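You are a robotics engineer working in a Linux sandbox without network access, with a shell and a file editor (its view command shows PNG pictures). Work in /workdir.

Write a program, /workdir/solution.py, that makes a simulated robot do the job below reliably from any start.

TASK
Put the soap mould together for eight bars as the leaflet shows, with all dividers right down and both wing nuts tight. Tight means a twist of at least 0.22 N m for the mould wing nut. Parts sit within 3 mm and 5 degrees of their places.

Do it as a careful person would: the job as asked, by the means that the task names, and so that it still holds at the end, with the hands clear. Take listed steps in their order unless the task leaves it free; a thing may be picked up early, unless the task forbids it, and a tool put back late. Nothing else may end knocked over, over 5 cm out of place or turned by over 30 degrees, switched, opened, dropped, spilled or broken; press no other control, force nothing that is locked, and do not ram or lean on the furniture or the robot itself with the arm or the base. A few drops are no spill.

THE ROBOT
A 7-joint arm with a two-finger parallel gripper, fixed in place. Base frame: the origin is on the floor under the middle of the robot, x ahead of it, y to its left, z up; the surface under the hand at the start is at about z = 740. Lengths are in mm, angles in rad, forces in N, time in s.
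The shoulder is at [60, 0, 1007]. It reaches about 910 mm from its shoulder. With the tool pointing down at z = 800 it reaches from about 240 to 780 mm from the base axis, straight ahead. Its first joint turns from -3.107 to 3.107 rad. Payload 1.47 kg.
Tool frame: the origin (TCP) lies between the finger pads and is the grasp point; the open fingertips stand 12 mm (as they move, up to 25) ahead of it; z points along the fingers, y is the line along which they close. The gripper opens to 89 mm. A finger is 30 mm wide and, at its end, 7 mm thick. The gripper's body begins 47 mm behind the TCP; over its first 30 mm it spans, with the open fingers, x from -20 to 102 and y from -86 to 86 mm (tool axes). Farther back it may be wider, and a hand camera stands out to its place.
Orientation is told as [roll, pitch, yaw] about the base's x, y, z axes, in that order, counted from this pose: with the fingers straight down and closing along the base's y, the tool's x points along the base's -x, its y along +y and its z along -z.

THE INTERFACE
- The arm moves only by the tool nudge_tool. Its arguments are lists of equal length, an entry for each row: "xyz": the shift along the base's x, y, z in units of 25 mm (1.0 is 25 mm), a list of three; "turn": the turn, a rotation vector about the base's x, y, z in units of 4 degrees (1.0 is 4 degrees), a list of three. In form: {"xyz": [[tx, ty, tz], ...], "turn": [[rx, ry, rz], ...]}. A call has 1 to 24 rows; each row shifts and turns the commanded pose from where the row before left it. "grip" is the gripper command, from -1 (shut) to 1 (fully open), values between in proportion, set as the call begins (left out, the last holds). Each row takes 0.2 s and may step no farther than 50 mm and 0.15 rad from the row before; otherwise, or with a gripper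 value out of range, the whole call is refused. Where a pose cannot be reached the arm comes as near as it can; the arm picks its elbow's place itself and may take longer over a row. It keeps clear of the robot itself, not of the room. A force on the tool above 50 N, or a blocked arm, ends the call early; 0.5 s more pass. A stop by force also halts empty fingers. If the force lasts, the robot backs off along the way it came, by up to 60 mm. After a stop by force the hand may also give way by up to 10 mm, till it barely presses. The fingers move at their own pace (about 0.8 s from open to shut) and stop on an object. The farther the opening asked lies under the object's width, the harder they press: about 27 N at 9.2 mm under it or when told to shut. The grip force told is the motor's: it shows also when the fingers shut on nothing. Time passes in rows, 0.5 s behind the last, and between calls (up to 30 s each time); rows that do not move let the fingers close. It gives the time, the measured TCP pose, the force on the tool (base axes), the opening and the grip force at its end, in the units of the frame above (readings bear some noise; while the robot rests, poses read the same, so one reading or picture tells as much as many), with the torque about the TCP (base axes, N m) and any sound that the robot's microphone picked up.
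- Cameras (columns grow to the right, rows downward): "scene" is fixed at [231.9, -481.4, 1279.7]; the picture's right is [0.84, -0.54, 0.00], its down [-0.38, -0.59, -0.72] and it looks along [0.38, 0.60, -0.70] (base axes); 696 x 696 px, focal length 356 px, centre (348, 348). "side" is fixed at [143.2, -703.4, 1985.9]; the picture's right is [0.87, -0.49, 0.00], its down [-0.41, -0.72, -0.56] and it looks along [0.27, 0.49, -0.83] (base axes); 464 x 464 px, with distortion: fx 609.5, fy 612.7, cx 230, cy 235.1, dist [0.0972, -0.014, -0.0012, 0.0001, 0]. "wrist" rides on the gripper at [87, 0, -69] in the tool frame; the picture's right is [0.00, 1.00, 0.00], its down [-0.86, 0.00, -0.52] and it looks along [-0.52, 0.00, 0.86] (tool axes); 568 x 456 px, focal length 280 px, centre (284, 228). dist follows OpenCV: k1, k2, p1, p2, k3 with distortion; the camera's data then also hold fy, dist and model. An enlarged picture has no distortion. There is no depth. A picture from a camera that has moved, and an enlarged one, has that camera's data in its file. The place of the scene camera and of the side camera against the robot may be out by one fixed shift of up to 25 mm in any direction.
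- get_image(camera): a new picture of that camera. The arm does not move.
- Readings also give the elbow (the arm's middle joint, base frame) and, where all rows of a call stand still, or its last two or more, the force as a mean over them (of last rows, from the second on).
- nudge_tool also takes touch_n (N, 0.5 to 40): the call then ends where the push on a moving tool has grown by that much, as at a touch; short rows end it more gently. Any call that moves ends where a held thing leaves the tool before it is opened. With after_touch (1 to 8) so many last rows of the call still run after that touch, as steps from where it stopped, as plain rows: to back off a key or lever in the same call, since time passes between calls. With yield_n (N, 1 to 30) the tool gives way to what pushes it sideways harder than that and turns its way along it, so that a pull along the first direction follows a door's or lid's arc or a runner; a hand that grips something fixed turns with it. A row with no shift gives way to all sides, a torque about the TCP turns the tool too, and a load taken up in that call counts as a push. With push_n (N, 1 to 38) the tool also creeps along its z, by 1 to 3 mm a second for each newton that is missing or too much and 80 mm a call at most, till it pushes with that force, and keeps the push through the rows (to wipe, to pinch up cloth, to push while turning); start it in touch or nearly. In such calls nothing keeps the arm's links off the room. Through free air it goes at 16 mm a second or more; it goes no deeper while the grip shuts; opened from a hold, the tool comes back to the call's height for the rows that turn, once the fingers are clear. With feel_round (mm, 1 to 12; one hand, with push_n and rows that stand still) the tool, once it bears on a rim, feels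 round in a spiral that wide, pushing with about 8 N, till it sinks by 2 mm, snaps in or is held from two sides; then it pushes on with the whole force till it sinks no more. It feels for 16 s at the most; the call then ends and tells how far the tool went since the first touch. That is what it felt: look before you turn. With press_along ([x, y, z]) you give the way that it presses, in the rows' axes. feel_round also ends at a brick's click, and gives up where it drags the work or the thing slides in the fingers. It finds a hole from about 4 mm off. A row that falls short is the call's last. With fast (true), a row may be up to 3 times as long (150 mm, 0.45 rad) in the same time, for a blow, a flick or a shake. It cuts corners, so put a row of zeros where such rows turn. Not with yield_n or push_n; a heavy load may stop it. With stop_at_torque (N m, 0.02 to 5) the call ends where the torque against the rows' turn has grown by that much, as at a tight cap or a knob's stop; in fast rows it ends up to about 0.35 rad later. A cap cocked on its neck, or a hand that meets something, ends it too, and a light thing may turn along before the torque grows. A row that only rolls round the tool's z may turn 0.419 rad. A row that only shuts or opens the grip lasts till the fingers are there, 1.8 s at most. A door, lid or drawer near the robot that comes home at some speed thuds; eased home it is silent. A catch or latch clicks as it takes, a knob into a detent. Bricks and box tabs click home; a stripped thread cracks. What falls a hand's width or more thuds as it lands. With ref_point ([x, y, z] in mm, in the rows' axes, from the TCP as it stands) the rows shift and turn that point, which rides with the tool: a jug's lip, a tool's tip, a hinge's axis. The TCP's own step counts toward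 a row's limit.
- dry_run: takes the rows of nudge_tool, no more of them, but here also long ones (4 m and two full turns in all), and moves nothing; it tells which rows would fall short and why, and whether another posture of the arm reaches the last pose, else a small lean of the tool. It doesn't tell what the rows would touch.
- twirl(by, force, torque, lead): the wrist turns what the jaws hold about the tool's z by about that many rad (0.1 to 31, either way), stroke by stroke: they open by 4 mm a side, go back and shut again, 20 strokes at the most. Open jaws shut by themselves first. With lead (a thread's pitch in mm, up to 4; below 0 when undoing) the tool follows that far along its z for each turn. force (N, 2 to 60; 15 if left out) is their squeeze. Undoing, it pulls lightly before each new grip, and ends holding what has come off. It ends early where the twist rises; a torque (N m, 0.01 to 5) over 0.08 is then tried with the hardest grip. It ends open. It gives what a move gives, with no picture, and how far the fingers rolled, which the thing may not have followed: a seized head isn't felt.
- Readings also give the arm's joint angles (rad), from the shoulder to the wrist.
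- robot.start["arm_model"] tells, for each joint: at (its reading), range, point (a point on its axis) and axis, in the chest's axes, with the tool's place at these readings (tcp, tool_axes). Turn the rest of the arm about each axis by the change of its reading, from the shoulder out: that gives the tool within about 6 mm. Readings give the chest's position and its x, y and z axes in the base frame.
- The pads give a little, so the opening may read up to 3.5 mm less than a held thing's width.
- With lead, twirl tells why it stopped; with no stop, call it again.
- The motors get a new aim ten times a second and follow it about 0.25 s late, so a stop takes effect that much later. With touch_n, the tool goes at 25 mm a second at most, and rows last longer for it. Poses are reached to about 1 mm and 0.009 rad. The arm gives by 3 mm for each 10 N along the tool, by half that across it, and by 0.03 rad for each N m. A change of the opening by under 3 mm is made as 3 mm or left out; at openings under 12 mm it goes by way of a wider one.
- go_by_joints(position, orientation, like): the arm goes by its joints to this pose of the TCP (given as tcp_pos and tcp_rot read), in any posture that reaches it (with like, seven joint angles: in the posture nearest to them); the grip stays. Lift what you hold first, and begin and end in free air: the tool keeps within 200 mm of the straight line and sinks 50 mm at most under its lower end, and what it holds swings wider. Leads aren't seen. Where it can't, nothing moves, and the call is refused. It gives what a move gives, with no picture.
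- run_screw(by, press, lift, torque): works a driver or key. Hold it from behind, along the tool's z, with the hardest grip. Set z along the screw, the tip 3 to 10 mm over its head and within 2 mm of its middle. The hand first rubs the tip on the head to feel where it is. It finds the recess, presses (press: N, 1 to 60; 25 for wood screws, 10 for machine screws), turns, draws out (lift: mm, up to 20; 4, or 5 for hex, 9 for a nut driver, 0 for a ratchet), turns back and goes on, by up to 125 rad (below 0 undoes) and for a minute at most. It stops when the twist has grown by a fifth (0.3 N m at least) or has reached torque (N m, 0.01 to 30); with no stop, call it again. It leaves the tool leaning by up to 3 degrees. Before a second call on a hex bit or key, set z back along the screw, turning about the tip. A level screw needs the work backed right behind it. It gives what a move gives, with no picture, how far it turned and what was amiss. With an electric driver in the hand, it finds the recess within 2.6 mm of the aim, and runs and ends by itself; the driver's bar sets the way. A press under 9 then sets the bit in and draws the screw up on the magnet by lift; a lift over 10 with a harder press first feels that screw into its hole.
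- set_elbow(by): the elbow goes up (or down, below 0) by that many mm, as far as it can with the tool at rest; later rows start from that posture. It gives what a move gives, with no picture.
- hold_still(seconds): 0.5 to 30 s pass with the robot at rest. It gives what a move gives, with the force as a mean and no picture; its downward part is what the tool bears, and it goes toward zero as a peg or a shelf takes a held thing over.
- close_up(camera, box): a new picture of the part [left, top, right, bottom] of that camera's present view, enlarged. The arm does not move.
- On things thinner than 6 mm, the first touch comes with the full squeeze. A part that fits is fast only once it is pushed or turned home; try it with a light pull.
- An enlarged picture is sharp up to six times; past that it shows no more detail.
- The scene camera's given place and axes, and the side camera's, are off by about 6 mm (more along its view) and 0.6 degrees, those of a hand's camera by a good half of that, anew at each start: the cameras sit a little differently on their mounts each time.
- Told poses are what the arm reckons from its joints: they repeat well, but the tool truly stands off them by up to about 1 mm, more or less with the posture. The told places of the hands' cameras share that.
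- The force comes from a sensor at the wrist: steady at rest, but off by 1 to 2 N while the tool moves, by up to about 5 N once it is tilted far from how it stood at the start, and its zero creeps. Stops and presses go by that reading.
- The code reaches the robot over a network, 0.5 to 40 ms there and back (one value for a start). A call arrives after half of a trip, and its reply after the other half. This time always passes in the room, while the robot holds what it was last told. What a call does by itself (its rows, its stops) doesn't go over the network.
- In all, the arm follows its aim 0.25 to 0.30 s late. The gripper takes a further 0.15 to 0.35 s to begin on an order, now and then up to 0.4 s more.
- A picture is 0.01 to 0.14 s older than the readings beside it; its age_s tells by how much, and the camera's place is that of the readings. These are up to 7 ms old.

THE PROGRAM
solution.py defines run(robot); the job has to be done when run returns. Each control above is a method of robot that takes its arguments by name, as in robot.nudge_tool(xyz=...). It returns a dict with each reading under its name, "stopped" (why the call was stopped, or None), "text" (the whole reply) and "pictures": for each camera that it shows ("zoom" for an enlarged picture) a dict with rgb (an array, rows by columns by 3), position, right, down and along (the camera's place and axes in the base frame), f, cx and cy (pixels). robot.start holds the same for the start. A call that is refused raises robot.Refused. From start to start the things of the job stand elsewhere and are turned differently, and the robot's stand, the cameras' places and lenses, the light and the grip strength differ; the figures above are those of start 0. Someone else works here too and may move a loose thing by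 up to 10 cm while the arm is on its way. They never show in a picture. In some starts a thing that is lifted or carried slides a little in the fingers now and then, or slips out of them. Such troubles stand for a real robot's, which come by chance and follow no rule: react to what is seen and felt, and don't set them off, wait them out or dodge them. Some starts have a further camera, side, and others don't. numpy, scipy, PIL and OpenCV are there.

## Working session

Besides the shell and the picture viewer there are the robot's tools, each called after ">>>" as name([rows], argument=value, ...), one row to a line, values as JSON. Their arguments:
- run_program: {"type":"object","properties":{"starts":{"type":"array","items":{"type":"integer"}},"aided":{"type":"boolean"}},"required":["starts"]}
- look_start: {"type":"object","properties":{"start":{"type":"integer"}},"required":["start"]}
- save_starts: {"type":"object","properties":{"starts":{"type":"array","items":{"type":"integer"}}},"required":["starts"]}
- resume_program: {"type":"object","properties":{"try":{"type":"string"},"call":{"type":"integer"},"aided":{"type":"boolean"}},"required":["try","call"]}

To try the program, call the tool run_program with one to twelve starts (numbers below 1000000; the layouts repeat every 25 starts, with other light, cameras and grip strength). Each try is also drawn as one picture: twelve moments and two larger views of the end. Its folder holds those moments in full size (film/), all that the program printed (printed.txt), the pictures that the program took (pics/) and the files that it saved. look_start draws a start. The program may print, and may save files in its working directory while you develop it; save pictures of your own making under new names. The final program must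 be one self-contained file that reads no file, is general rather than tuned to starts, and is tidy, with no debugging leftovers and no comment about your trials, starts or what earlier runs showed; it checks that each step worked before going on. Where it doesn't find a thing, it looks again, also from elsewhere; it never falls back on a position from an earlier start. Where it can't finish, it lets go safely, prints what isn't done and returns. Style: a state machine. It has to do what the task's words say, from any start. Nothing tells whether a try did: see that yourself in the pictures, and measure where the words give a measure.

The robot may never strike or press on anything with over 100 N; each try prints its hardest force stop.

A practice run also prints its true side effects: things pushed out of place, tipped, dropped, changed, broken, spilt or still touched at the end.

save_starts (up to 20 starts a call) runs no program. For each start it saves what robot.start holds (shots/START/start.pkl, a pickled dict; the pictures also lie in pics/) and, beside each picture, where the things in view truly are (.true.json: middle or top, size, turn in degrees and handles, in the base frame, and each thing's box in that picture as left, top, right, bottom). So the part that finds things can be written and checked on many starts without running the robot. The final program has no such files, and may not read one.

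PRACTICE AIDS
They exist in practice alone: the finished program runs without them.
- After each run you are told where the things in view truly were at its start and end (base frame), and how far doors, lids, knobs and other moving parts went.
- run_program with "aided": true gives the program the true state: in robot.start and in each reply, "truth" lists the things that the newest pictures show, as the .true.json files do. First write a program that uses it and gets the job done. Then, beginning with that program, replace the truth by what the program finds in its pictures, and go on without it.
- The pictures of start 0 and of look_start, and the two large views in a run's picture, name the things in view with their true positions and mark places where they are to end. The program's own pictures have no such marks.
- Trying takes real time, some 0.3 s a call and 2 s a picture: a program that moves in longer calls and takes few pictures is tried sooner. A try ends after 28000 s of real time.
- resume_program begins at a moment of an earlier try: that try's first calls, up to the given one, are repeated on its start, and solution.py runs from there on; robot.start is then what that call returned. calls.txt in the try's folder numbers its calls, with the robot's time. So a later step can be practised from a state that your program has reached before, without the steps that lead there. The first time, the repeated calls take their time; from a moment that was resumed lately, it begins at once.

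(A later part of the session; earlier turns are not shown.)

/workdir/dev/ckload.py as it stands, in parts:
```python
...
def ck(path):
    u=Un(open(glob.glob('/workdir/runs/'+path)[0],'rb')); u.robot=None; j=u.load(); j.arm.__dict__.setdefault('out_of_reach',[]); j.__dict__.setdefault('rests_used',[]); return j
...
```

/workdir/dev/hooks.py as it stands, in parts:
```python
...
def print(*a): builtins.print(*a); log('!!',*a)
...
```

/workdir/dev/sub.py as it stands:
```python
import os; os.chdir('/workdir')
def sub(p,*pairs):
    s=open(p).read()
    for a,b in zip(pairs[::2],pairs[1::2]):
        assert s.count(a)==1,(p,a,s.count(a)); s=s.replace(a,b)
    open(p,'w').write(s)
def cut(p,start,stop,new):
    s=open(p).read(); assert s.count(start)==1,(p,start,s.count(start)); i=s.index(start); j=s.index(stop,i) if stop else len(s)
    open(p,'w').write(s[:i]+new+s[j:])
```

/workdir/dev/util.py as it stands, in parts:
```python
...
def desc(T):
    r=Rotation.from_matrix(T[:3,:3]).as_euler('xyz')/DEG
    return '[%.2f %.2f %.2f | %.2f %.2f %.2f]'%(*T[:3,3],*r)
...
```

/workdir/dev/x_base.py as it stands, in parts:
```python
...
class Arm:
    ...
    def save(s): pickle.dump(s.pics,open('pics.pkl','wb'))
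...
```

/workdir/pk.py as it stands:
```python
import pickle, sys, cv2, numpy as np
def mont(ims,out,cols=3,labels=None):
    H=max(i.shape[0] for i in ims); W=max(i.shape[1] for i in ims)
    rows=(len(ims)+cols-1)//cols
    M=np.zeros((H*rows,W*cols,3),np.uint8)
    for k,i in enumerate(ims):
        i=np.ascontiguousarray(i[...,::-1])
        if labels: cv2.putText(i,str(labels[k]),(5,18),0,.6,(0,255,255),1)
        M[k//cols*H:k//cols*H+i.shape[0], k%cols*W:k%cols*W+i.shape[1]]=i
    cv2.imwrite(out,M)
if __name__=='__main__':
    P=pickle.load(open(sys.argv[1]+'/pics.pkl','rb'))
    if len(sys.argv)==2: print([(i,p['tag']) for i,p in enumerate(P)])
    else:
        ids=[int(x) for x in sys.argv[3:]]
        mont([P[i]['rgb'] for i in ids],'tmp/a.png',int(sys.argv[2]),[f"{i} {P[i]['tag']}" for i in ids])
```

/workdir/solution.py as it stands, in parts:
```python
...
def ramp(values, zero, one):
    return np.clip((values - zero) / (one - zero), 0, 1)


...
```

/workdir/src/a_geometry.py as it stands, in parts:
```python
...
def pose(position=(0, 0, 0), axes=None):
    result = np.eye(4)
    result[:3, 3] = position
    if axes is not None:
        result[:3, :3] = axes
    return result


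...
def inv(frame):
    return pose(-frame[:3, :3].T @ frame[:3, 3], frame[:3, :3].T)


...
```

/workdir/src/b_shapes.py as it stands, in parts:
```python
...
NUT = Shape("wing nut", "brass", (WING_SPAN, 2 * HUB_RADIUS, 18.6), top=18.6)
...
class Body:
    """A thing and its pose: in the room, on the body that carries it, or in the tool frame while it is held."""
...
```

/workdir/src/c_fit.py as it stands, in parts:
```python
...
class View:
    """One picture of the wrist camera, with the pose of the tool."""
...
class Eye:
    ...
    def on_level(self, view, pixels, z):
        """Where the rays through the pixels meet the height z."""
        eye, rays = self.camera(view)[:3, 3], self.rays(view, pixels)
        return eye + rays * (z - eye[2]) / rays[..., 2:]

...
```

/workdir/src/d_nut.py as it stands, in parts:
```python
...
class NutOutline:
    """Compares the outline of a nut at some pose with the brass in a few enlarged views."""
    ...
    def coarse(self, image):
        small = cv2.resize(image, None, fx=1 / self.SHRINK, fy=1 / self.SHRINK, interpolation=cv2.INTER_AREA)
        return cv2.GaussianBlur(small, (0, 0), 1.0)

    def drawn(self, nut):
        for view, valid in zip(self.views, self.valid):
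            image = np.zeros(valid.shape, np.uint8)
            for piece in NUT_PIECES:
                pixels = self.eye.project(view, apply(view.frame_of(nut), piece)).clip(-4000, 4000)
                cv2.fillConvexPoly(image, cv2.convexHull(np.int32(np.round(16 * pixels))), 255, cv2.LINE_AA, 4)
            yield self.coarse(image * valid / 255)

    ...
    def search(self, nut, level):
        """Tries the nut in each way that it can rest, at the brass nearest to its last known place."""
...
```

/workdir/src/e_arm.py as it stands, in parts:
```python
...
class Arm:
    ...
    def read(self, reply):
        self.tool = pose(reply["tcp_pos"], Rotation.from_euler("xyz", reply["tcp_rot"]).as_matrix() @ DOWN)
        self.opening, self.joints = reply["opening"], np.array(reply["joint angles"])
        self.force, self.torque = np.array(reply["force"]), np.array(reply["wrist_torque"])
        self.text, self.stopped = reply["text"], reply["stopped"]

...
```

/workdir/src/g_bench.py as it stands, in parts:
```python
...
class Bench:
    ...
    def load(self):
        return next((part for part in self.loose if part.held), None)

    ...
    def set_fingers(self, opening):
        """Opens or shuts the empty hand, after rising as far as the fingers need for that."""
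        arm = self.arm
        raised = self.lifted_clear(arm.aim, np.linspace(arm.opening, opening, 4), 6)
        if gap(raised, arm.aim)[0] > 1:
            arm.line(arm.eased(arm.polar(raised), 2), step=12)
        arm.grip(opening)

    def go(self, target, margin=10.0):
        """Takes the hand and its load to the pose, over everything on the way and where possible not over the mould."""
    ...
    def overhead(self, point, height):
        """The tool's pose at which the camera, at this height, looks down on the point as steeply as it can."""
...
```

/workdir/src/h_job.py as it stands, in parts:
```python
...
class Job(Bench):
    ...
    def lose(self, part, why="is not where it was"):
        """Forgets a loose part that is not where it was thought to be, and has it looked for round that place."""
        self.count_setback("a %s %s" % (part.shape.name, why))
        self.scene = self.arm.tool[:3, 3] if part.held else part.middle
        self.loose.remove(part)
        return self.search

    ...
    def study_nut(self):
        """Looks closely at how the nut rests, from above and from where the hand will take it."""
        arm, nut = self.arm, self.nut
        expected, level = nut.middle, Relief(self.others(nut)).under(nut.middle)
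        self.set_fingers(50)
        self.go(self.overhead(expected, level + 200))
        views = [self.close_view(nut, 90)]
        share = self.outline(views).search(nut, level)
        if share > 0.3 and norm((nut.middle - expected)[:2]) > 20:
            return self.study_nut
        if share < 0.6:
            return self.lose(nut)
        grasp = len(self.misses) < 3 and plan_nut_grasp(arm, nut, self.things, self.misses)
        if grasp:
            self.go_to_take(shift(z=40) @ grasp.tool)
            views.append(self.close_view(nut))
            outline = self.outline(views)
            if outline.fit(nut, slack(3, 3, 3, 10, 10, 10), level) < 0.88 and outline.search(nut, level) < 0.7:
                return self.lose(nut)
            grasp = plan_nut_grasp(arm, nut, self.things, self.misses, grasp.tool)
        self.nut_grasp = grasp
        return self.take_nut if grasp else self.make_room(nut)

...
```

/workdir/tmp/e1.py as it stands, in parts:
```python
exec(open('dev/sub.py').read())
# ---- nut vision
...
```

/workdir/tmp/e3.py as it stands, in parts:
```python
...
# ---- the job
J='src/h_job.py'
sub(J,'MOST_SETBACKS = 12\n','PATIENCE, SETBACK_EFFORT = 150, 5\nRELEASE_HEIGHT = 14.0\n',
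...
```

View /workdir/runs/061_start324/film.png

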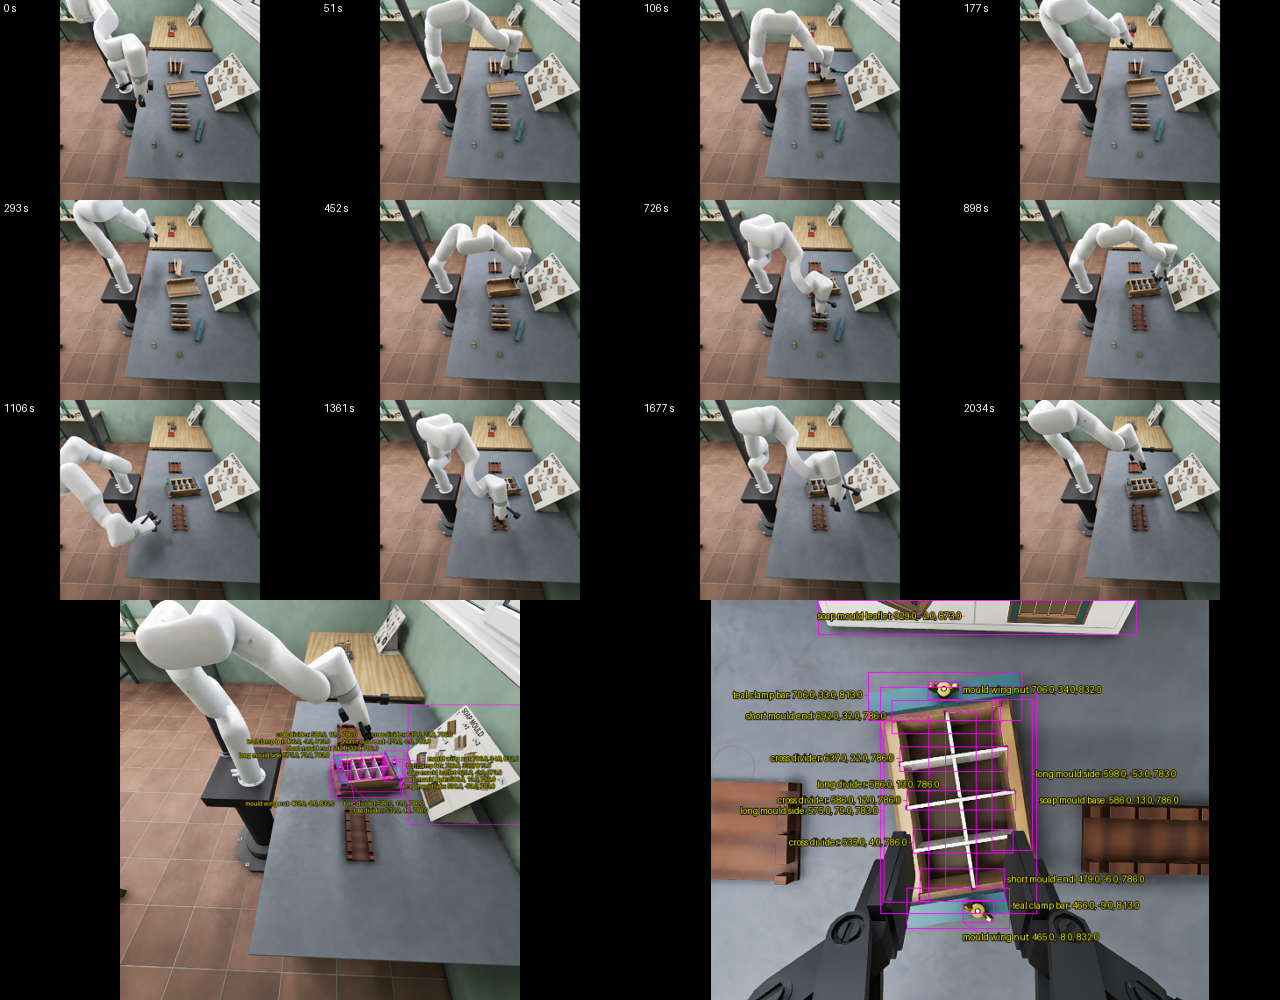

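```bash
cd /workdir; python3 - <<'E'
from PIL import Image, ImageDraw
R='runs/061_start324/pics/'
ids=[870,874,908,911,929,932,954,959,984,988,1008,1012,1035,1041,1274,1277,1299,1303,1316,1319]
W=330
c=Image.new('RGB',(W*5,W*4))
for k,i in enumerate(ids):
    a=Image.open(R+'%03d_zoom.png'%i).convert('RGB'); a.thumbnail((W,W)); ImageDraw.Draw(a).text((3,3),str(i),fill='yellow'); c.paste(a,(W*(k%5),W*(k//5)))
c.save('/tmp/v.png')
E
cat src/d_nut.py; cat src/f_plan_nut.py
```

```text
# ---------------------------------------------------------------- the wing nuts in pictures

LYING = spin(EX * 93 * DEG)
NUT_ATTITUDES = (np.eye(4), LYING, LYING @ spin(EZ * 19 * DEG), LYING @ spin(-EZ * 19 * DEG), spin(EX * 125 * DEG))


def brass(view, grey, wooden):
    """From 0 to 1, how surely each pixel is brass; `grey` is the table's colour, and `wooden` marks where wood is."""
    red, green, blue = np.moveaxis(cv2.GaussianBlur(view.rgb, (0, 0), 1.0) * (grey.mean() / grey), -1, 0)
    yellow = (green - blue - 0.5 * np.maximum(red - green, 0)) / (red + green + blue + 30)
    return ramp(yellow - 0.027 * wooden, 0.033, 0.063)


def set_down(frame, level):
    """The nut's pose, raised or lowered until it rests on the level."""
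    return shift(z=level - apply(frame, np.concatenate(NUT_PIECES))[:, 2].min()) @ frame


class NutOutline:
    """Compares the outline of a nut at some pose with the brass in a few enlarged views."""
    SHRINK = 6

    def __init__(self, eye, views, grey, others):
        self.eye, self.views, self.targets, self.valid = eye, views, [], []
        for view in views:
            covered = outline_mask(eye, view, view.tool, finger_boxes(view.opening + 0.6))
            wooden = np.any([outline_mask(eye, view, body.frame, body.shape.bounds[None], 2)
                             for body in others if "wood" in body.shape.colour], axis=0)
            metal = brass(view, grey, wooden)
            glare = (metal < 0.9) & (view.rgb[..., 1] > 215)
            self.valid.append(np.float32(~covered & ~glare))
            self.targets.append(self.coarse(metal * self.valid[-1]))

    def coarse(self, image):
        small = cv2.resize(image, None, fx=1 / self.SHRINK, fy=1 / self.SHRINK, interpolation=cv2.INTER_AREA)
        return cv2.GaussianBlur(small, (0, 0), 1.0)

    def drawn(self, nut):
        for view, valid in zip(self.views, self.valid):
            image = np.zeros(valid.shape, np.uint8)
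            for piece in NUT_PIECES:
                pixels = self.eye.project(view, apply(view.frame_of(nut), piece)).clip(-4000, 4000)
                cv2.fillConvexPoly(image, cv2.convexHull(np.int32(np.round(16 * pixels))), 255, cv2.LINE_AA, 4)
            yield self.coarse(image * valid / 255)

    def agreement(self, nut):
        """The share that the drawn outline and the brass next to it have in common."""
        common = either = 1e-6
        for image, target in zip(self.drawn(nut), self.targets):
            target = target * cv2.dilate(np.uint8(image > 0.3), np.ones((13, 13), np.uint8))
            common, either = common + np.minimum(image, target).sum(), either + np.maximum(image, target).sum()
        return common / either * (either > 30)

    def fit(self, nut, freedom, level=None):
        """Moves the nut onto the brass, within `freedom`; with `level` it stays at rest on that height."""
        start = nut.pose @ shift(*NUT.middle)

        def errors(change):
            nut.pose = nudged(start, change * freedom) @ shift(*-NUT.middle)
            if level is not None:
                nut.pose = set_down(nut.pose, level)
            return np.concatenate([0.5 * change] + [(image - target).ravel()
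                                                    for image, target in zip(self.drawn(nut), self.targets)])

        def slopes(change):
            steps = np.diag(np.minimum(slack(0.25, 0.25, 0.25, 1.5, 1.5, 1.5) / freedom, 1))
            return np.array([(errors(change + step) - errors(change - step)) / (2 * step.sum()) for step in steps]).T

        errors(optimize.least_squares(errors, np.zeros(6), slopes, xtol=0.01, ftol=0.002, max_nfev=14).x)
        return self.agreement(nut)

    def search(self, nut, level):
        """Tries the nut in each way that it can rest, at the brass nearest to its last known place."""
        labels, count = ndimage.label(self.targets[0] > 0.5)
        blobs = [np.argwhere(labels == k + 1) for k in range(count)]
        places = [self.eye.on_level(self.views[0], (blob.mean(axis=0)[::-1] + 0.5) * self.SHRINK, level + 8)
                  for blob in blobs if len(blob) > 25]
        if not places:
            return 0.0
        place = min(places, key=lambda point: norm(point - apply(nut.pose, NUT.middle)))
        trials = [max((Body(NUT, set_down(flat_pose(*place, yaw) @ attitude @ shift(*-NUT.middle), level))
                       for yaw in np.arange(0, 360, 15) * DEG), key=self.agreement) for attitude in NUT_ATTITUDES]
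        shares = [self.fit(trial, slack(4, 4, 4, 5, 8, 8), level) for trial in trials]
        nut.pose = trials[int(np.argmax(shares))].pose
        return max(shares)


# ---------------------------------------------------------------- planning for the wing nuts

STAND_UP_PITCH = 63 * DEG


@dataclass
class NutGrasp:
    """How a nut is taken, and whether it can be screwed on that way or has to be set down again."""
    tool: np.ndarray
    width: float
    for_screwing: bool
    play: float = 5.0

    @property
    def opening(self):
        return self.width + 2 * self.play


def stands(frame):
    return frame[2, 2] > math.cos(12 * DEG)


def nut_grasps(frame):
    """Ways to take a nut from where it rests, with their cost."""
    level = apply(frame, np.concatenate(NUT_PIECES))[:, 2].min()
    holds = [(EX, TIP_HEIGHT, WING_SPAN),
             (EY, 5.0, 2 * HUB_RADIUS) if stands(frame) else (EZ, NUT.middle[2], NUT.size[2])]
    for (across, height, width), flip, pitch, roll, aside in itertools.product(
            holds, (-1, 1), (0, -3, -10, 10, -20, 20, -30, 30), (0, -7, 7), (0, -7, 7, -11, 11, -14, 14)):
        closing, point = frame[:3, :3] @ across, apply(frame, (0, 0, height))
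        flat, droop = closing * (1, 1, 0), max(0.0, width / 2 * abs(closing[2]) - 1.3) * (across is EX)
        if norm(flat) < 0.88:
            continue
        width *= norm(flat) if across is EX else 1
        axes = tool_axes(math.atan2(flat[1], flat[0]) + flip * math.pi / 2, pitch * DEG, roll * DEG)
        axes = rot(0.07 * np.cross(flat, closing)) @ axes
        for_screwing = across is EY and pitch == roll == aside == 0
        for_tipping = across is EX and aside == -7 and pitch <= 0 and axes[:, 0] @ frame[:3, 2] > 0.7
        cost = 0 if for_screwing or for_tipping else 8 + abs(aside) / 2
        tool = pose(point - axes @ (aside, 0, fingertip_reach(width)), axes)
        lowest = apply(tool, corners(box(-15.5, 15.5, -width / 2 - 7, width / 2 + 7, 0, fingertip_reach(width))))
        depth = (lowest[:, 2].min() - level) / -axes[2, 2]
        if depth - droop > 1.8:
            cost += abs(pitch + 2) / 6 + abs(roll) / 4 + max(0.0, 4 - depth + droop)
            for play in (5.0, 2.5):
                yield cost + 5 - play, NutGrasp(tool @ shift(z=depth), width, for_screwing, play)


def plan_nut_grasp(arm, nut, things, shunned, like=None):
    """The best way to take the nut, or None; a way `like` an earlier one is preferred. Each miss asks for more room."""
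    around, options = [thing for thing in things if thing not in (nut, TABLE)], []
    for cost, grasp in nut_grasps(nut.pose):
        gaps = [gap(grasp.tool, tool) for tool in shunned]
        cost += 6 * sum(distance < 6 and angle < 8 * DEG for distance, angle in gaps)
        change = 0 if like is None else gap(like, grasp.tool)[1]
        options.append((cost + strain(arm, grasp.tool, 40) + change / 3, grasp))
    for cost, grasp in sorted(options, key=lambda option: option[0]):
        if cost < math.inf and min(hand_clearance(shift(z=rise) @ grasp.tool, grasp.opening, around)
                                   for rise in (2.5, 30)) > 1.5 + 2 * len(shunned):
            return grasp
    return None


def plan_nut_rest(arm, nut, things):
    """The tool's pose that sets the held nut down on a free spot: tipped up onto its hub, or level."""
    around = [thing for thing in things if thing not in (nut, TABLE)]
    here, hub_stands_out, options = arm.aim @ nut.pose, nut.pose[0, 3] < -16, []
    for spot, heading in itertools.product(table_spots(arm, things), np.arange(-105, 106, 15) * DEG):
        axes = tool_axes(arm.bearing(spot) + heading)
        if hub_stands_out and tool_axes(0, STAND_UP_PITCH)[2] @ nut.pose[:3, 2] > math.cos(36 * DEG) > here[2, 2]:
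            axes = axes @ rot(EY * STAND_UP_PITCH)
        else:
            axis = axes @ nut.pose[:3, 2]
            wanted = EZ if here[2, 2] > 0.7 else unit(axis * (1, 1, 0))
            axes = rot(unit(np.cross(axis, wanted)) * math.acos(min(axis @ wanted, 1))) @ axes
        tool = set_down(pose(spot, axes @ nut.pose[:3, :3]), TABLE_Z) @ inv(nut.pose)
        options.append((strain(arm, tool, 40) + norm(spot[:2] - here[:2, 3]) / 150 + abs(norm(spot[:2]) - 540) / 150
                        + abs(heading - arm.heading(arm.aim)) / 3, tool))

    def crowding(tool):
        room = min(hand_clearance(tool, 60, around), clearance(tool @ nut.pose, NUT.solids, around) - 30)
        return max(0, 50 - room) / 10 if room > 10 else math.inf
    return cheapest(options, crowding)
```

View /tmp/v.png

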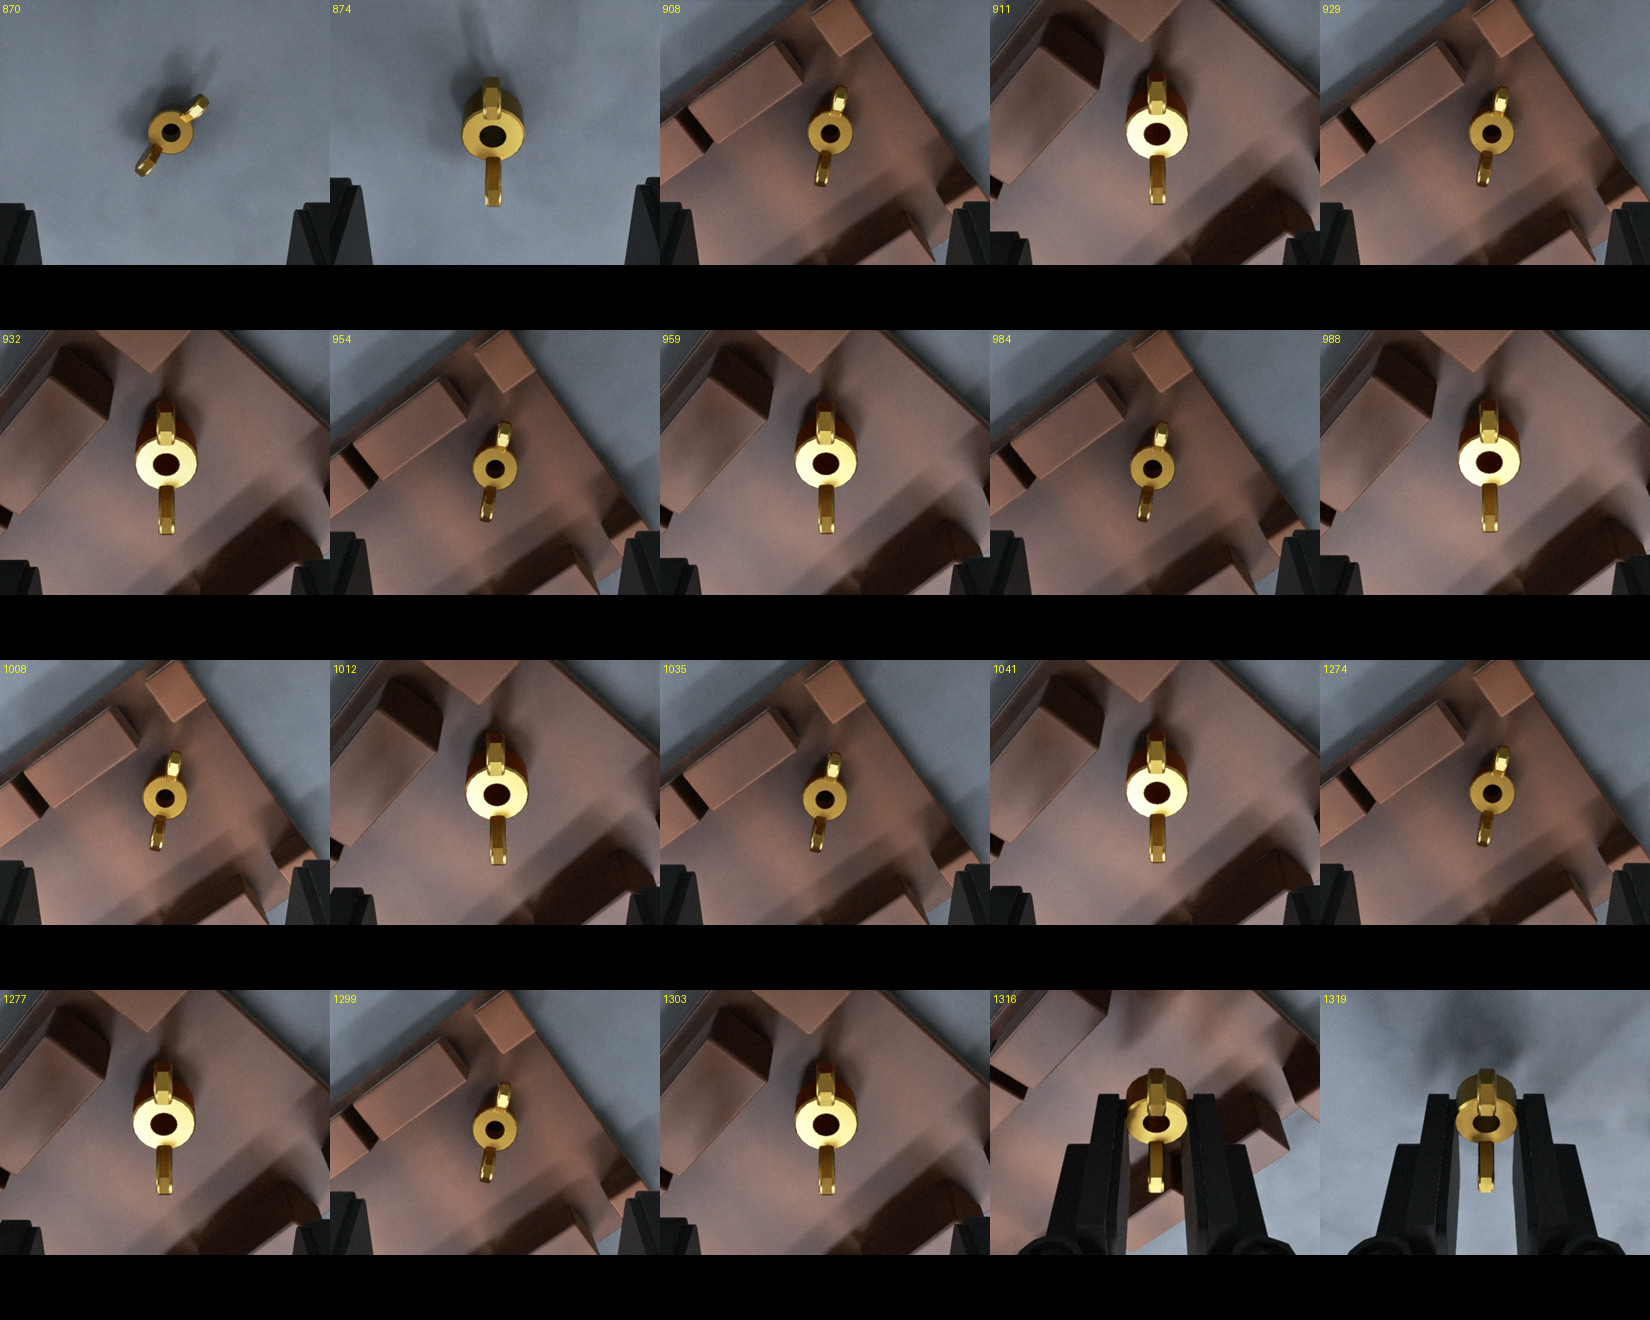

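```bash
cd /workdir; cat dev/ckload.py; sed -n 1,75p src/c_fit.py; grep -n "def close_view" -A22 src/g_bench.py; grep -n "def outline" -A6 src/g_bench.py; cat runs/061_start324/pics/911_zoom.json
```

```text
# load a checkpoint offline
import glob,os,types,sys
os.chdir('/workdir/tmp')
exec(''.join(open(f).read() for f in sorted(glob.glob('/workdir/src/[a-y]_*.py')))+open('/workdir/dev/hooks.py').read())
os.chdir('/workdir')
def ck(path):
    u=Un(open(glob.glob('/workdir/runs/'+path)[0],'rb')); u.robot=None; j=u.load(); j.arm.__dict__.setdefault('out_of_reach',[]); j.__dict__.setdefault('rests_used',[]); return j
def views_of(run,idx):
    P=pickle.load(open('/workdir/runs/%s/views.pkl'%run,'rb')); out=[]
    for i in idx:
        v=View.__new__(View); v.__dict__.update(P[i]); v._keys={}; v.rgb=np.float32(cv2.imdecode(P[i]['png'],1)); out.append(v)
    return out
def regather(run,c,idx,verbose=True):
    global log
    j=ck('%s/ck_%d_search.pkl'%(run,c)); j.misses=[]; V=views_of(run,idx); place=j.scene if j.scene is not None else np.array([500,0,0])
    old=log
    if verbose: log=lambda *a: builtins.print(' '.join(map(str,a))[:110]) if a[0].strip().split()[0] in('rect','best') else None
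    before=list(j.loose)+j.placed; t=time.time(); j.gather(V,(place[:2]-230,place[:2]+230) if j.scene is not None else WORK_AREA); log=old
    builtins.print('==>',run,c,'%.0fs'%(time.time()-t),[(ab(p.shape),desc(p.frame),p in j.placed) for p in j.loose+j.placed if p not in before],'lacking',[ab(s) for s in j.lacking()])
    return j,V
sys.path.insert(0,'/workdir')
from pk import mont
def wire(j,V,bodies,k=2,half=110,cols=4):
    ims=[]
    for v in V:
        im=cv2.resize(np.clip(v.rgb,0,255).astype(np.uint8),None,fx=k,fy=k,interpolation=cv2.INTER_CUBIC)
        for b,col in zip(bodies,((255,0,0),(0,0,255),(0,255,0))):
            c=(j.eye.project(v,apply(b.frame,corners(b.shape.bounds)))+.5)*k-.5
            for a in range(8):
                for m in (1,2,4):
                    if not a&m: cv2.line(im,tuple(np.int32(c[a]*8)),tuple(np.int32(c[a|m]*8)),col,1,cv2.LINE_AA,3)
        u=np.int32(j.eye.project(v,bodies[0].middle)*k); h=half*k
        ims.append(np.pad(im,((3*h,3*h),(3*h,3*h),(0,0)))[u[1]+2*h:u[1]+4*h,u[0]+2*h:u[0]+4*h])
    mont(ims,'/workdir/tmp/a.png',cols,[str(v.n) for v in V])
def P(*a): return pose(a[:3],Rotation.from_euler('xyz',a[3:],degrees=True).as_matrix())
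# ---------------------------------------------------------------- pictures and edge fitting

KEY_CHANNEL = {"wood": (1.0, 0.2, -0.35), "dull wood": (1.3, 0.0, -0.8), "white": (0.2, 0.3, 0.5),
               "teal": (-1.7, 1.1, 0.6)}
EDGE_GLOW = 0.8


def ramp(values, zero, one):
    return np.clip((values - zero) / (one - zero), 0, 1)


class View:
    """One picture of the wrist camera, with the pose of the tool."""

    def __init__(self, picture, tool, opening):
        self.f, self.cx, self.cy = picture["f"], picture["cx"], picture["cy"]
        rgb = np.asarray(picture["rgb"], np.float32)
        if picture.get("dist") is not None:
            given = np.array([[self.f, 0, self.cx - 0.5], [0, picture.get("fy", self.f), self.cy - 0.5], [0, 0, 1]])
            ideal = given.copy()
            ideal[1, 1] = self.f
            rgb = cv2.undistort(rgb, given, np.array(picture["dist"], float), None, ideal)
        self.rgb = rgb
        self.height, self.width = rgb.shape[:2]
        self.tool, self.opening = tool, opening
        self._keys = {}

    def key(self, colour):
        """The picture in the one channel that shows a part's lit face best."""
        if colour not in self._keys:
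            self._keys[colour] = cv2.GaussianBlur(self.rgb @ np.float32(KEY_CHANNEL[colour]), (0, 0), 0.7)
        return self._keys[colour]

    def grey(self):
        """The commonest dull colour, which from above is that of the table."""
        colours = self.rgb[::3, ::3].reshape(-1, 3)
        total = colours.sum(axis=1)
        dull = colours[(np.ptp(colours, axis=1) < 0.12 * total) & (total > 150) & (total < 570)]
        return np.median(dull, axis=0) if len(dull) else np.float32((110, 110, 110))

    def likeness(self, colour):
        """From 0 to 1, how well each pixel fits a part's colour."""
        if colour == "printed white":
            paper = cv2.morphologyEx(self.likeness("white"), cv2.MORPH_CLOSE, np.ones((9, 9), np.uint8))
            framed = np.pad(paper > 0.5, ((1, 0), (0, 0)), constant_values=True)
            return np.maximum(paper, ndimage.binary_fill_holes(framed)[1:])
        red, green, blue = np.moveaxis(cv2.GaussianBlur(self.rgb, (0, 0), 0.6) / self.grey(), -1, 0)
        total = red + green + blue + 0.1
        warm, yellow = (red - green) / total, (green - blue) / total
        if colour == "white":
            return ramp(total, 3.8, 4.7) * ramp(np.abs(warm + yellow), 0.1, 0.06)
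        if colour == "teal":
            return ramp(warm, -0.03, -0.06) * ramp(yellow, 0.02, 0)
        if colour == "brass":
            return ramp(yellow - 0.5 * np.abs(warm), 0.1, 0.14) * ramp(total, 0.8, 1.4)
        return ramp(yellow, 0.02, 0.045) * ramp(warm, 0, 0.02) * ramp(yellow - 0.55 * warm, 0, 0.015)

    def pixels(self, in_camera):
        depth = np.maximum(in_camera[..., 2:], 1e-3)
        return self.f * in_camera[..., :2] / depth + (self.cx - 0.5, self.cy - 0.5)

    def inside(self, pixels, margin=0):
        return np.all((pixels > margin) & (pixels < (self.width - 1 - margin, self.height - 1 - margin)), axis=-1)

    def frame_of(self, body):
        return self.tool @ body.pose if body.held else body.frame


def first_hit(starts, rays, frame, solids):
    """After how many of its own lengths each ray meets one of the boxes, which are given in `frame`."""
    starts, rays = apply(inv(frame), starts)[..., None, None, :], (rays @ frame[:3, :3])[..., None, None, :]
    cuts = (solids - starts) / np.where(np.abs(rays) < 1e-9, 1e-9, rays)
    enter, leave = cuts.min(axis=-2).max(axis=-1), cuts.max(axis=-2).min(axis=-1)
    return np.where((enter < leave) & (leave > 0), enter, np.inf).min(axis=-1)

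154:    def close_view(self, body, span=64.0):
155-        """An enlarged picture round a small thing, some `span` mm high."""
156-        arm, lens = self.arm, self.lens
157-        frame = arm.tool @ body.pose if body.held else body.frame
158-        point = apply(inv(arm.tool @ self.eye.mount) @ frame, body.shape.middle)
159-        half = min(max(span * lens.f / point[2], lens.height / 6), lens.height) / 2
160-        half = np.array([half * lens.width / lens.height, half])
161-        middle = np.clip(lens.pixels(point), half, (lens.width, lens.height) - half)
162-        return arm.look(np.r_[middle - half, middle + half])
163-
164-    def outline(self, views):
165-        return NutOutline(self.eye, views, self.grey, self.things)
166-
167-    def find(self, search, shape, attitudes, area, tries=1):
168-        """The part of this shape that the views bear out best, or None."""
169-        found = []
170-        for attitude in attitudes:
171-            frames = []
172-            for score, frame in search.rectangles(shape, attitude, area):
173-                if len(frames) < tries and score > 0.25 and all(
174-                        norm(apply(frame, shape.middle) - apply(other, shape.middle)) > 12 for other in frames):
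175-                    frames.append(frame)
176-                    axes = np.eye(3) if attitude.spans[0] else [EZ]
164:    def outline(self, views):
165-        return NutOutline(self.eye, views, self.grey, self.things)
166-
167-    def find(self, search, shape, attitudes, area, tries=1):
168-        """The part of this shape that the views bear out best, or None."""
169-        found = []
170-        for attitude in attitudes:
{"position": [596.8, -409.1, 876.8], "right": [-0.7501, -0.6613, 0.0015], "down": [-0.5461, 0.6207, 0.5626], "along": [-0.3729, 0.4212, -0.8267], "f": 988.9, "cx": 292.8, "cy": 268.6, "age_s": 0.083}
```

```bash
cd /workdir; cat > dev/nut324.py <<'E'
exec(open('/workdir/dev/ckload.py').read())
import json
from PIL import Image
j=ck('060_start24/ck_*_study_nut.pkl')
def vw(run,name,opening=50):
    d=json.load(open('/workdir/runs/%s/pics/%s.json'%(run,name))); d['rgb']=np.array(Image.open('/workdir/runs/%s/pics/%s.png'%(run,name)).convert('RGB'))
    cam=pose(d['position'],Rotation.from_matrix(np.array([d['right'],d['down'],d['along']]).T).as_matrix())
    v=View(d,cam@inv(j.eye.mount),opening); v.n=0; return v
R='061_start324'
grey=vw(R,'008_wrist').grey(); builtins.print(grey)
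ims=[]
for name,level in (('870',740),('874',740),('908',746),('911',746),('1299',746),('1303',746)):
    v=vw(R,name+'_zoom'); o=NutOutline(j.eye,[v],grey,j.things)
    nut=Body(NUT,pose(j.eye.on_level(v,np.array([v.width/2,v.height/2]),level+8)))
    s=o.search(nut,level); builtins.print(name,round(s,2),desc(nut.pose))
    dr=next(o.drawn(nut)); t=o.targets[0]
    ims+= [np.uint8(v.rgb), cv2.resize(np.uint8(255*np.dstack([dr,t,1-o.coarse(o.valid[0])]).clip(0,1)),(v.width,v.height))]
mont([cv2.resize(i,None,fx=.7,fy=.7) for i in ims],'/tmp/v.png',4,['']*len(ims))
E
python3 dev/nut324.py 2>&1 | grep -v "nut fit\|nut search" | tail
```

```text
[114. 125. 128.]
870 0.86 [453.63 -457.63 740.39 | 1.95 -2.11 89.35]
874 0.95 [454.72 -457.98 740.37 | 1.27 -2.40 90.41]
908 0.84 [546.23 -350.74 746.77 | -0.64 -5.66 131.16]
911 0.62 [546.11 -350.65 746.32 | -0.90 -2.20 131.01]
1299 0.85 [546.30 -350.68 746.76 | -1.04 -5.53 131.15]
1303 0.7 [545.42 -350.79 746.39 | 1.52 -2.47 132.25]
```

View /tmp/v.png

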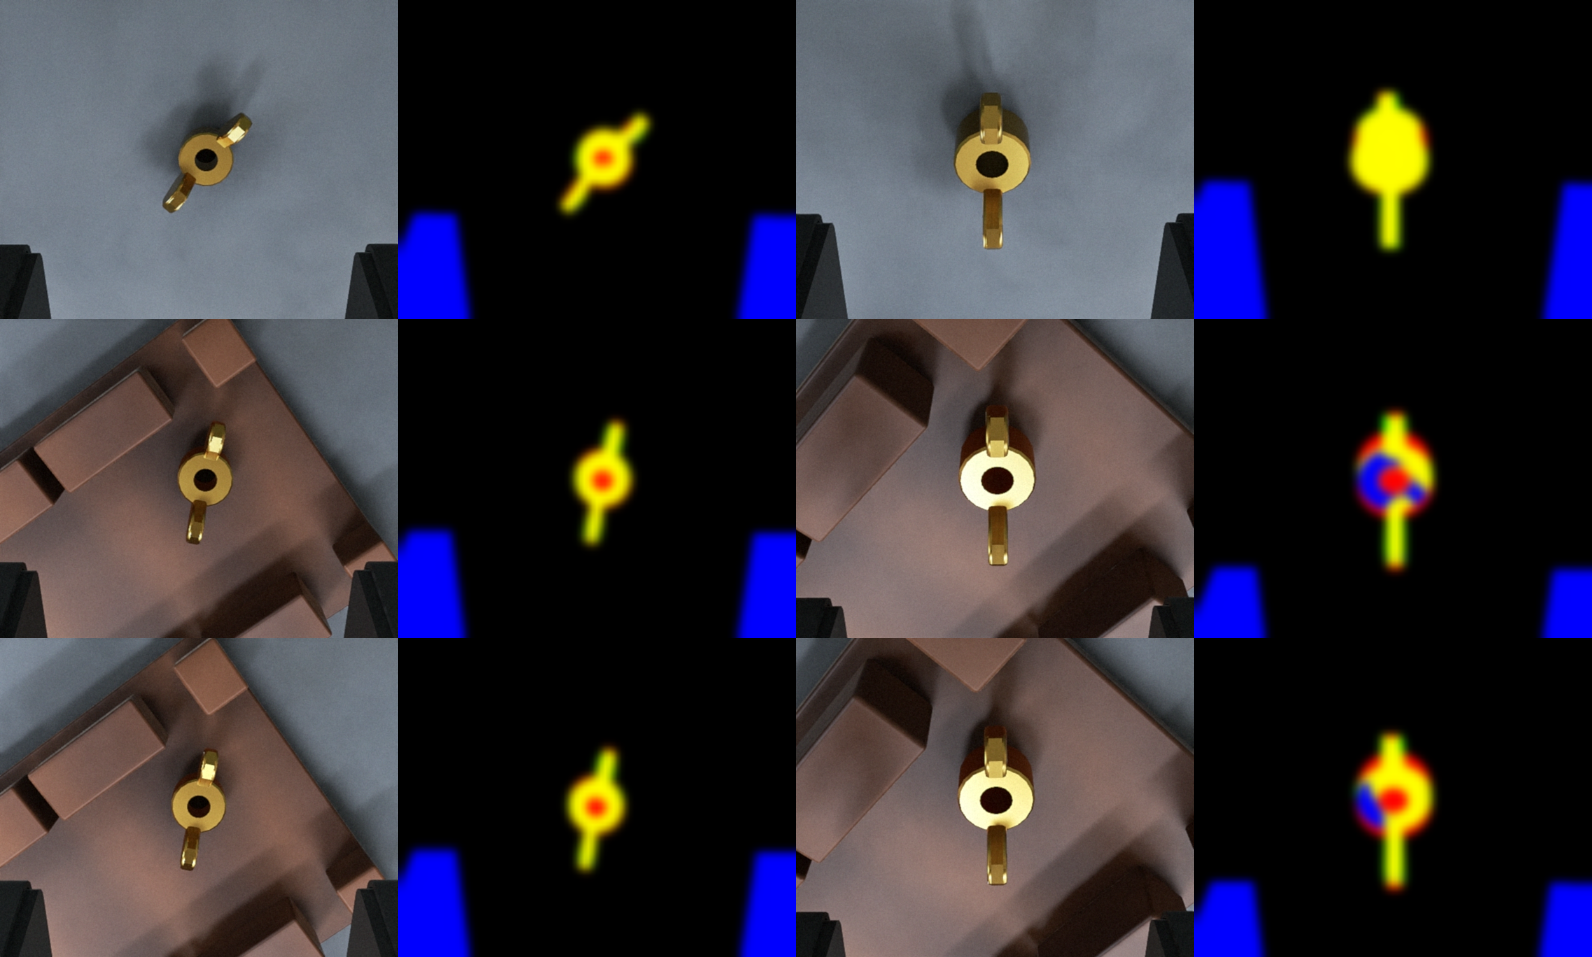

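```bash
cd /workdir; python3 - <<'E'
from PIL import Image
import numpy as np
a=np.array(Image.open('runs/061_start324/pics/911_zoom.png').convert('RGB')); print(a.shape)
for y in range(150,260,12): print(y,[tuple(int(c) for c in a[y,x]) for x in (235,245,255,278,300,312)])
print(a[100,130],a[400,450])
exec(open('dev/sub.py').read())
sub('src/d_nut.py',"""            glare = (metal < 0.9) & (view.rgb[..., 1] > 215)
            self.valid.append(np.float32(~covered & ~glare))
""","""            red, green, _ = np.moveaxis(view.rgb, -1, 0)
            mirrored = (metal < 0.9) & ((green > 215) | (red > 2 * green + 8))  # the light, or a red rack
            self.valid.append(np.float32(~covered & ~mirrored))
""")
E
python3 dev/nut324.py 2>&1 | grep -v "nut fit\|nut search" | tail
```

```text
(456, 568, 3)
150 [(83, 77, 79), (53, 46, 43), (20, 14, 6), (114, 90, 37), (82, 66, 24), (33, 23, 14)]
162 [(78, 70, 73), (38, 30, 28), (41, 11, 3), (115, 89, 33), (126, 99, 44), (53, 21, 5)]
174 [(72, 70, 71), (46, 15, 3), (44, 12, 1), (209, 188, 113), (128, 96, 40), (54, 20, 6)]
186 [(90, 79, 78), (50, 19, 4), (48, 15, 1), (223, 207, 118), (229, 210, 128), (118, 92, 47)]
198 [(66, 43, 32), (115, 79, 37), (255, 254, 216), (252, 248, 192), (253, 248, 191), (248, 243, 177)]
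210 [(89, 59, 24), (255, 252, 224), (255, 255, 219), (254, 254, 205), (250, 249, 194), (254, 250, 192)]
222 [(159, 133, 83), (254, 255, 229), (252, 253, 220), (40, 10, 0), (36, 7, 0), (255, 253, 197)]
234 [(163, 150, 126), (254, 253, 231), (252, 253, 225), (38, 8, 1), (35, 3, 0), (255, 255, 211)]
246 [(125, 104, 99), (255, 255, 239), (255, 255, 235), (44, 15, 0), (84, 69, 38), (253, 251, 201)]
258 [(122, 102, 105), (129, 108, 95), (253, 253, 232), (252, 253, 213), (254, 242, 168), (252, 248, 196)]
[24 15  8] [32 18 14]
[114. 125. 128.]
870 0.86 [453.63 -457.63 740.39 | 1.95 -2.11 89.35]
874 0.95 [454.72 -457.98 740.37 | 1.27 -2.40 90.41]
908 0.88 [546.66 -351.05 746.37 | -1.21 -2.41 131.36]
911 0.85 [547.35 -351.55 746.48 | -2.78 -2.19 130.82]
1299 0.88 [546.68 -350.94 746.43 | -1.60 -2.71 131.32]
1303 0.89 [547.01 -351.58 746.55 | -2.80 -2.92 130.99]
```

View /tmp/v.png

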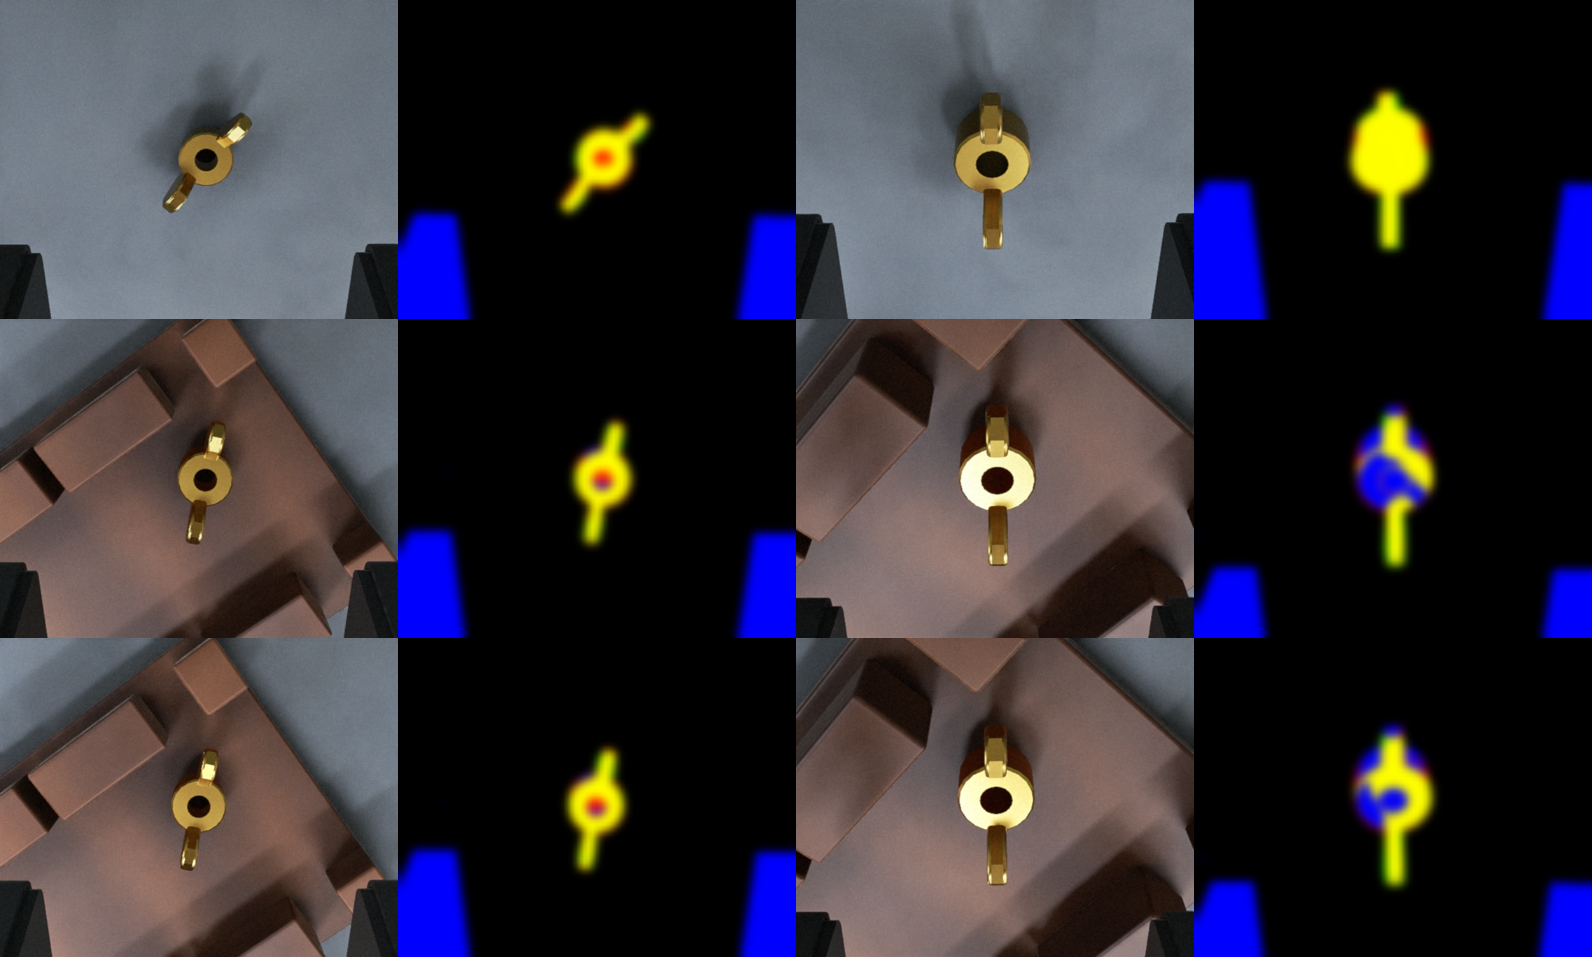

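```bash
cd /workdir; python3 - <<'E'
import glob, numpy as np
from PIL import Image
for d in sorted(glob.glob('runs/06[01]_*')+glob.glob('runs/056_*')):
    out=[]
    for f in sorted(glob.glob(d+'/pics/*_zoom.png')):
        a=np.float32(Image.open(f).convert('RGB')); r,g,b=np.moveaxis(a,-1,0)
        y=(g-b-0.5*np.maximum(r-g,0))/(r+g+b+30)
        out.append(int(((r>2*g+8)&(y<0.06)).sum()))
    print(d,len(out),sorted(out)[-4:])
exec(open('dev/sub.py').read())
sub('src/h_job.py',"""        self.set_fingers(50)
        self.go(self.overhead(expected, level + 200))""","""        least = 0.7 - 0.25 * ramp(self.effort, 10, 80)  # the longer it takes, the poorer a match is given a try
        self.set_fingers(50)
        self.go(self.overhead(expected, level + 200))""",
"""        if share < 0.6:
            return self.lose(nut)""","""        if share < least - 0.1:
            return self.lose(nut)""",
"outline.search(nut, level) < 0.7:","outline.search(nut, level) < least:")
E
cat src/[a-y]_*.py > solution.py; python3 -m py_compile solution.py; awk 'length>120' solution.py; cp solution.py final_062.py; sed -n 1,344p src/g_bench.py | grep -n "def \|class "
```

```text
runs/056_start18 0 []
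runs/056_start19 0 []
runs/056_start20 0 []
runs/056_start21 0 []
runs/056_start22 0 []
runs/056_start23 0 []
runs/056_start24 0 []
runs/060_start19 14 [21, 27, 39, 42]
runs/060_start24 14 [2, 3, 16, 84]
runs/060_start36 10 [127, 196, 351, 414]
runs/060_start44 14 [17, 22, 28, 46]
runs/060_start48 14 [96, 162, 187, 327]
runs/060_start49 14 [2, 3, 9, 36]
runs/061_start312 14 [138, 154, 229, 367]
runs/061_start314 14 [30, 31, 44, 92]
runs/061_start316 14 [18, 20, 94, 96]
runs/061_start318 14 [80, 172, 252, 322]
runs/061_start319 14 [4, 6, 7, 78]
runs/061_start321 14 [7, 7, 7, 15]
runs/061_start323 14 [144, 253, 273, 404]
runs/061_start324 54 [3081, 3092, 3106, 3108]
15:def in_fingers(part):
21:def where_seen(part):
29:class Bench:
32:    def __init__(self, robot):
41:    def placed(self):
45:    def boards(self):
49:    def unsecured(self):
55:    def things(self):
59:    def load(self):
62:    def others(self, *bodies):
67:    def lifted_clear(self, tool, openings, margin):
72:    def set_fingers(self, opening):
80:    def go(self, target, margin=10.0):
103:    def watch_load(self):
111:    def mistrust_hold(self):
115:    def go_to_take(self, target):
121:    def overhead(self, point, height):
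136:    def view_from(self, tool):
140:    def scan_table(self, mirrored=False):
148:    def scan_round(self, point, height=1090.0):
154:    def close_view(self, body, span=64.0):
164:    def outline(self, views):
167:    def find(self, search, shape, attitudes, area, tries=1):
187:    def has_room(self, part):
192:    def find_in_seat(self, views, shape):
204:    def find_base(self, views):
213:    def calibrate(self, views):
222:    def find_parts(self, views):
245:    def find_stray(self, views, shape, area):
265:    def refit(self, views, part, reaches):
288:    def sight_loose(self, views, part, starts, reaches):
299:    def sight_mould(self, views=None):
314:    def mould_match(self, matches):
319:    def mould_stands(self):
324:    def sides_stand(self, lean):
336:    def sight_load(self):
```

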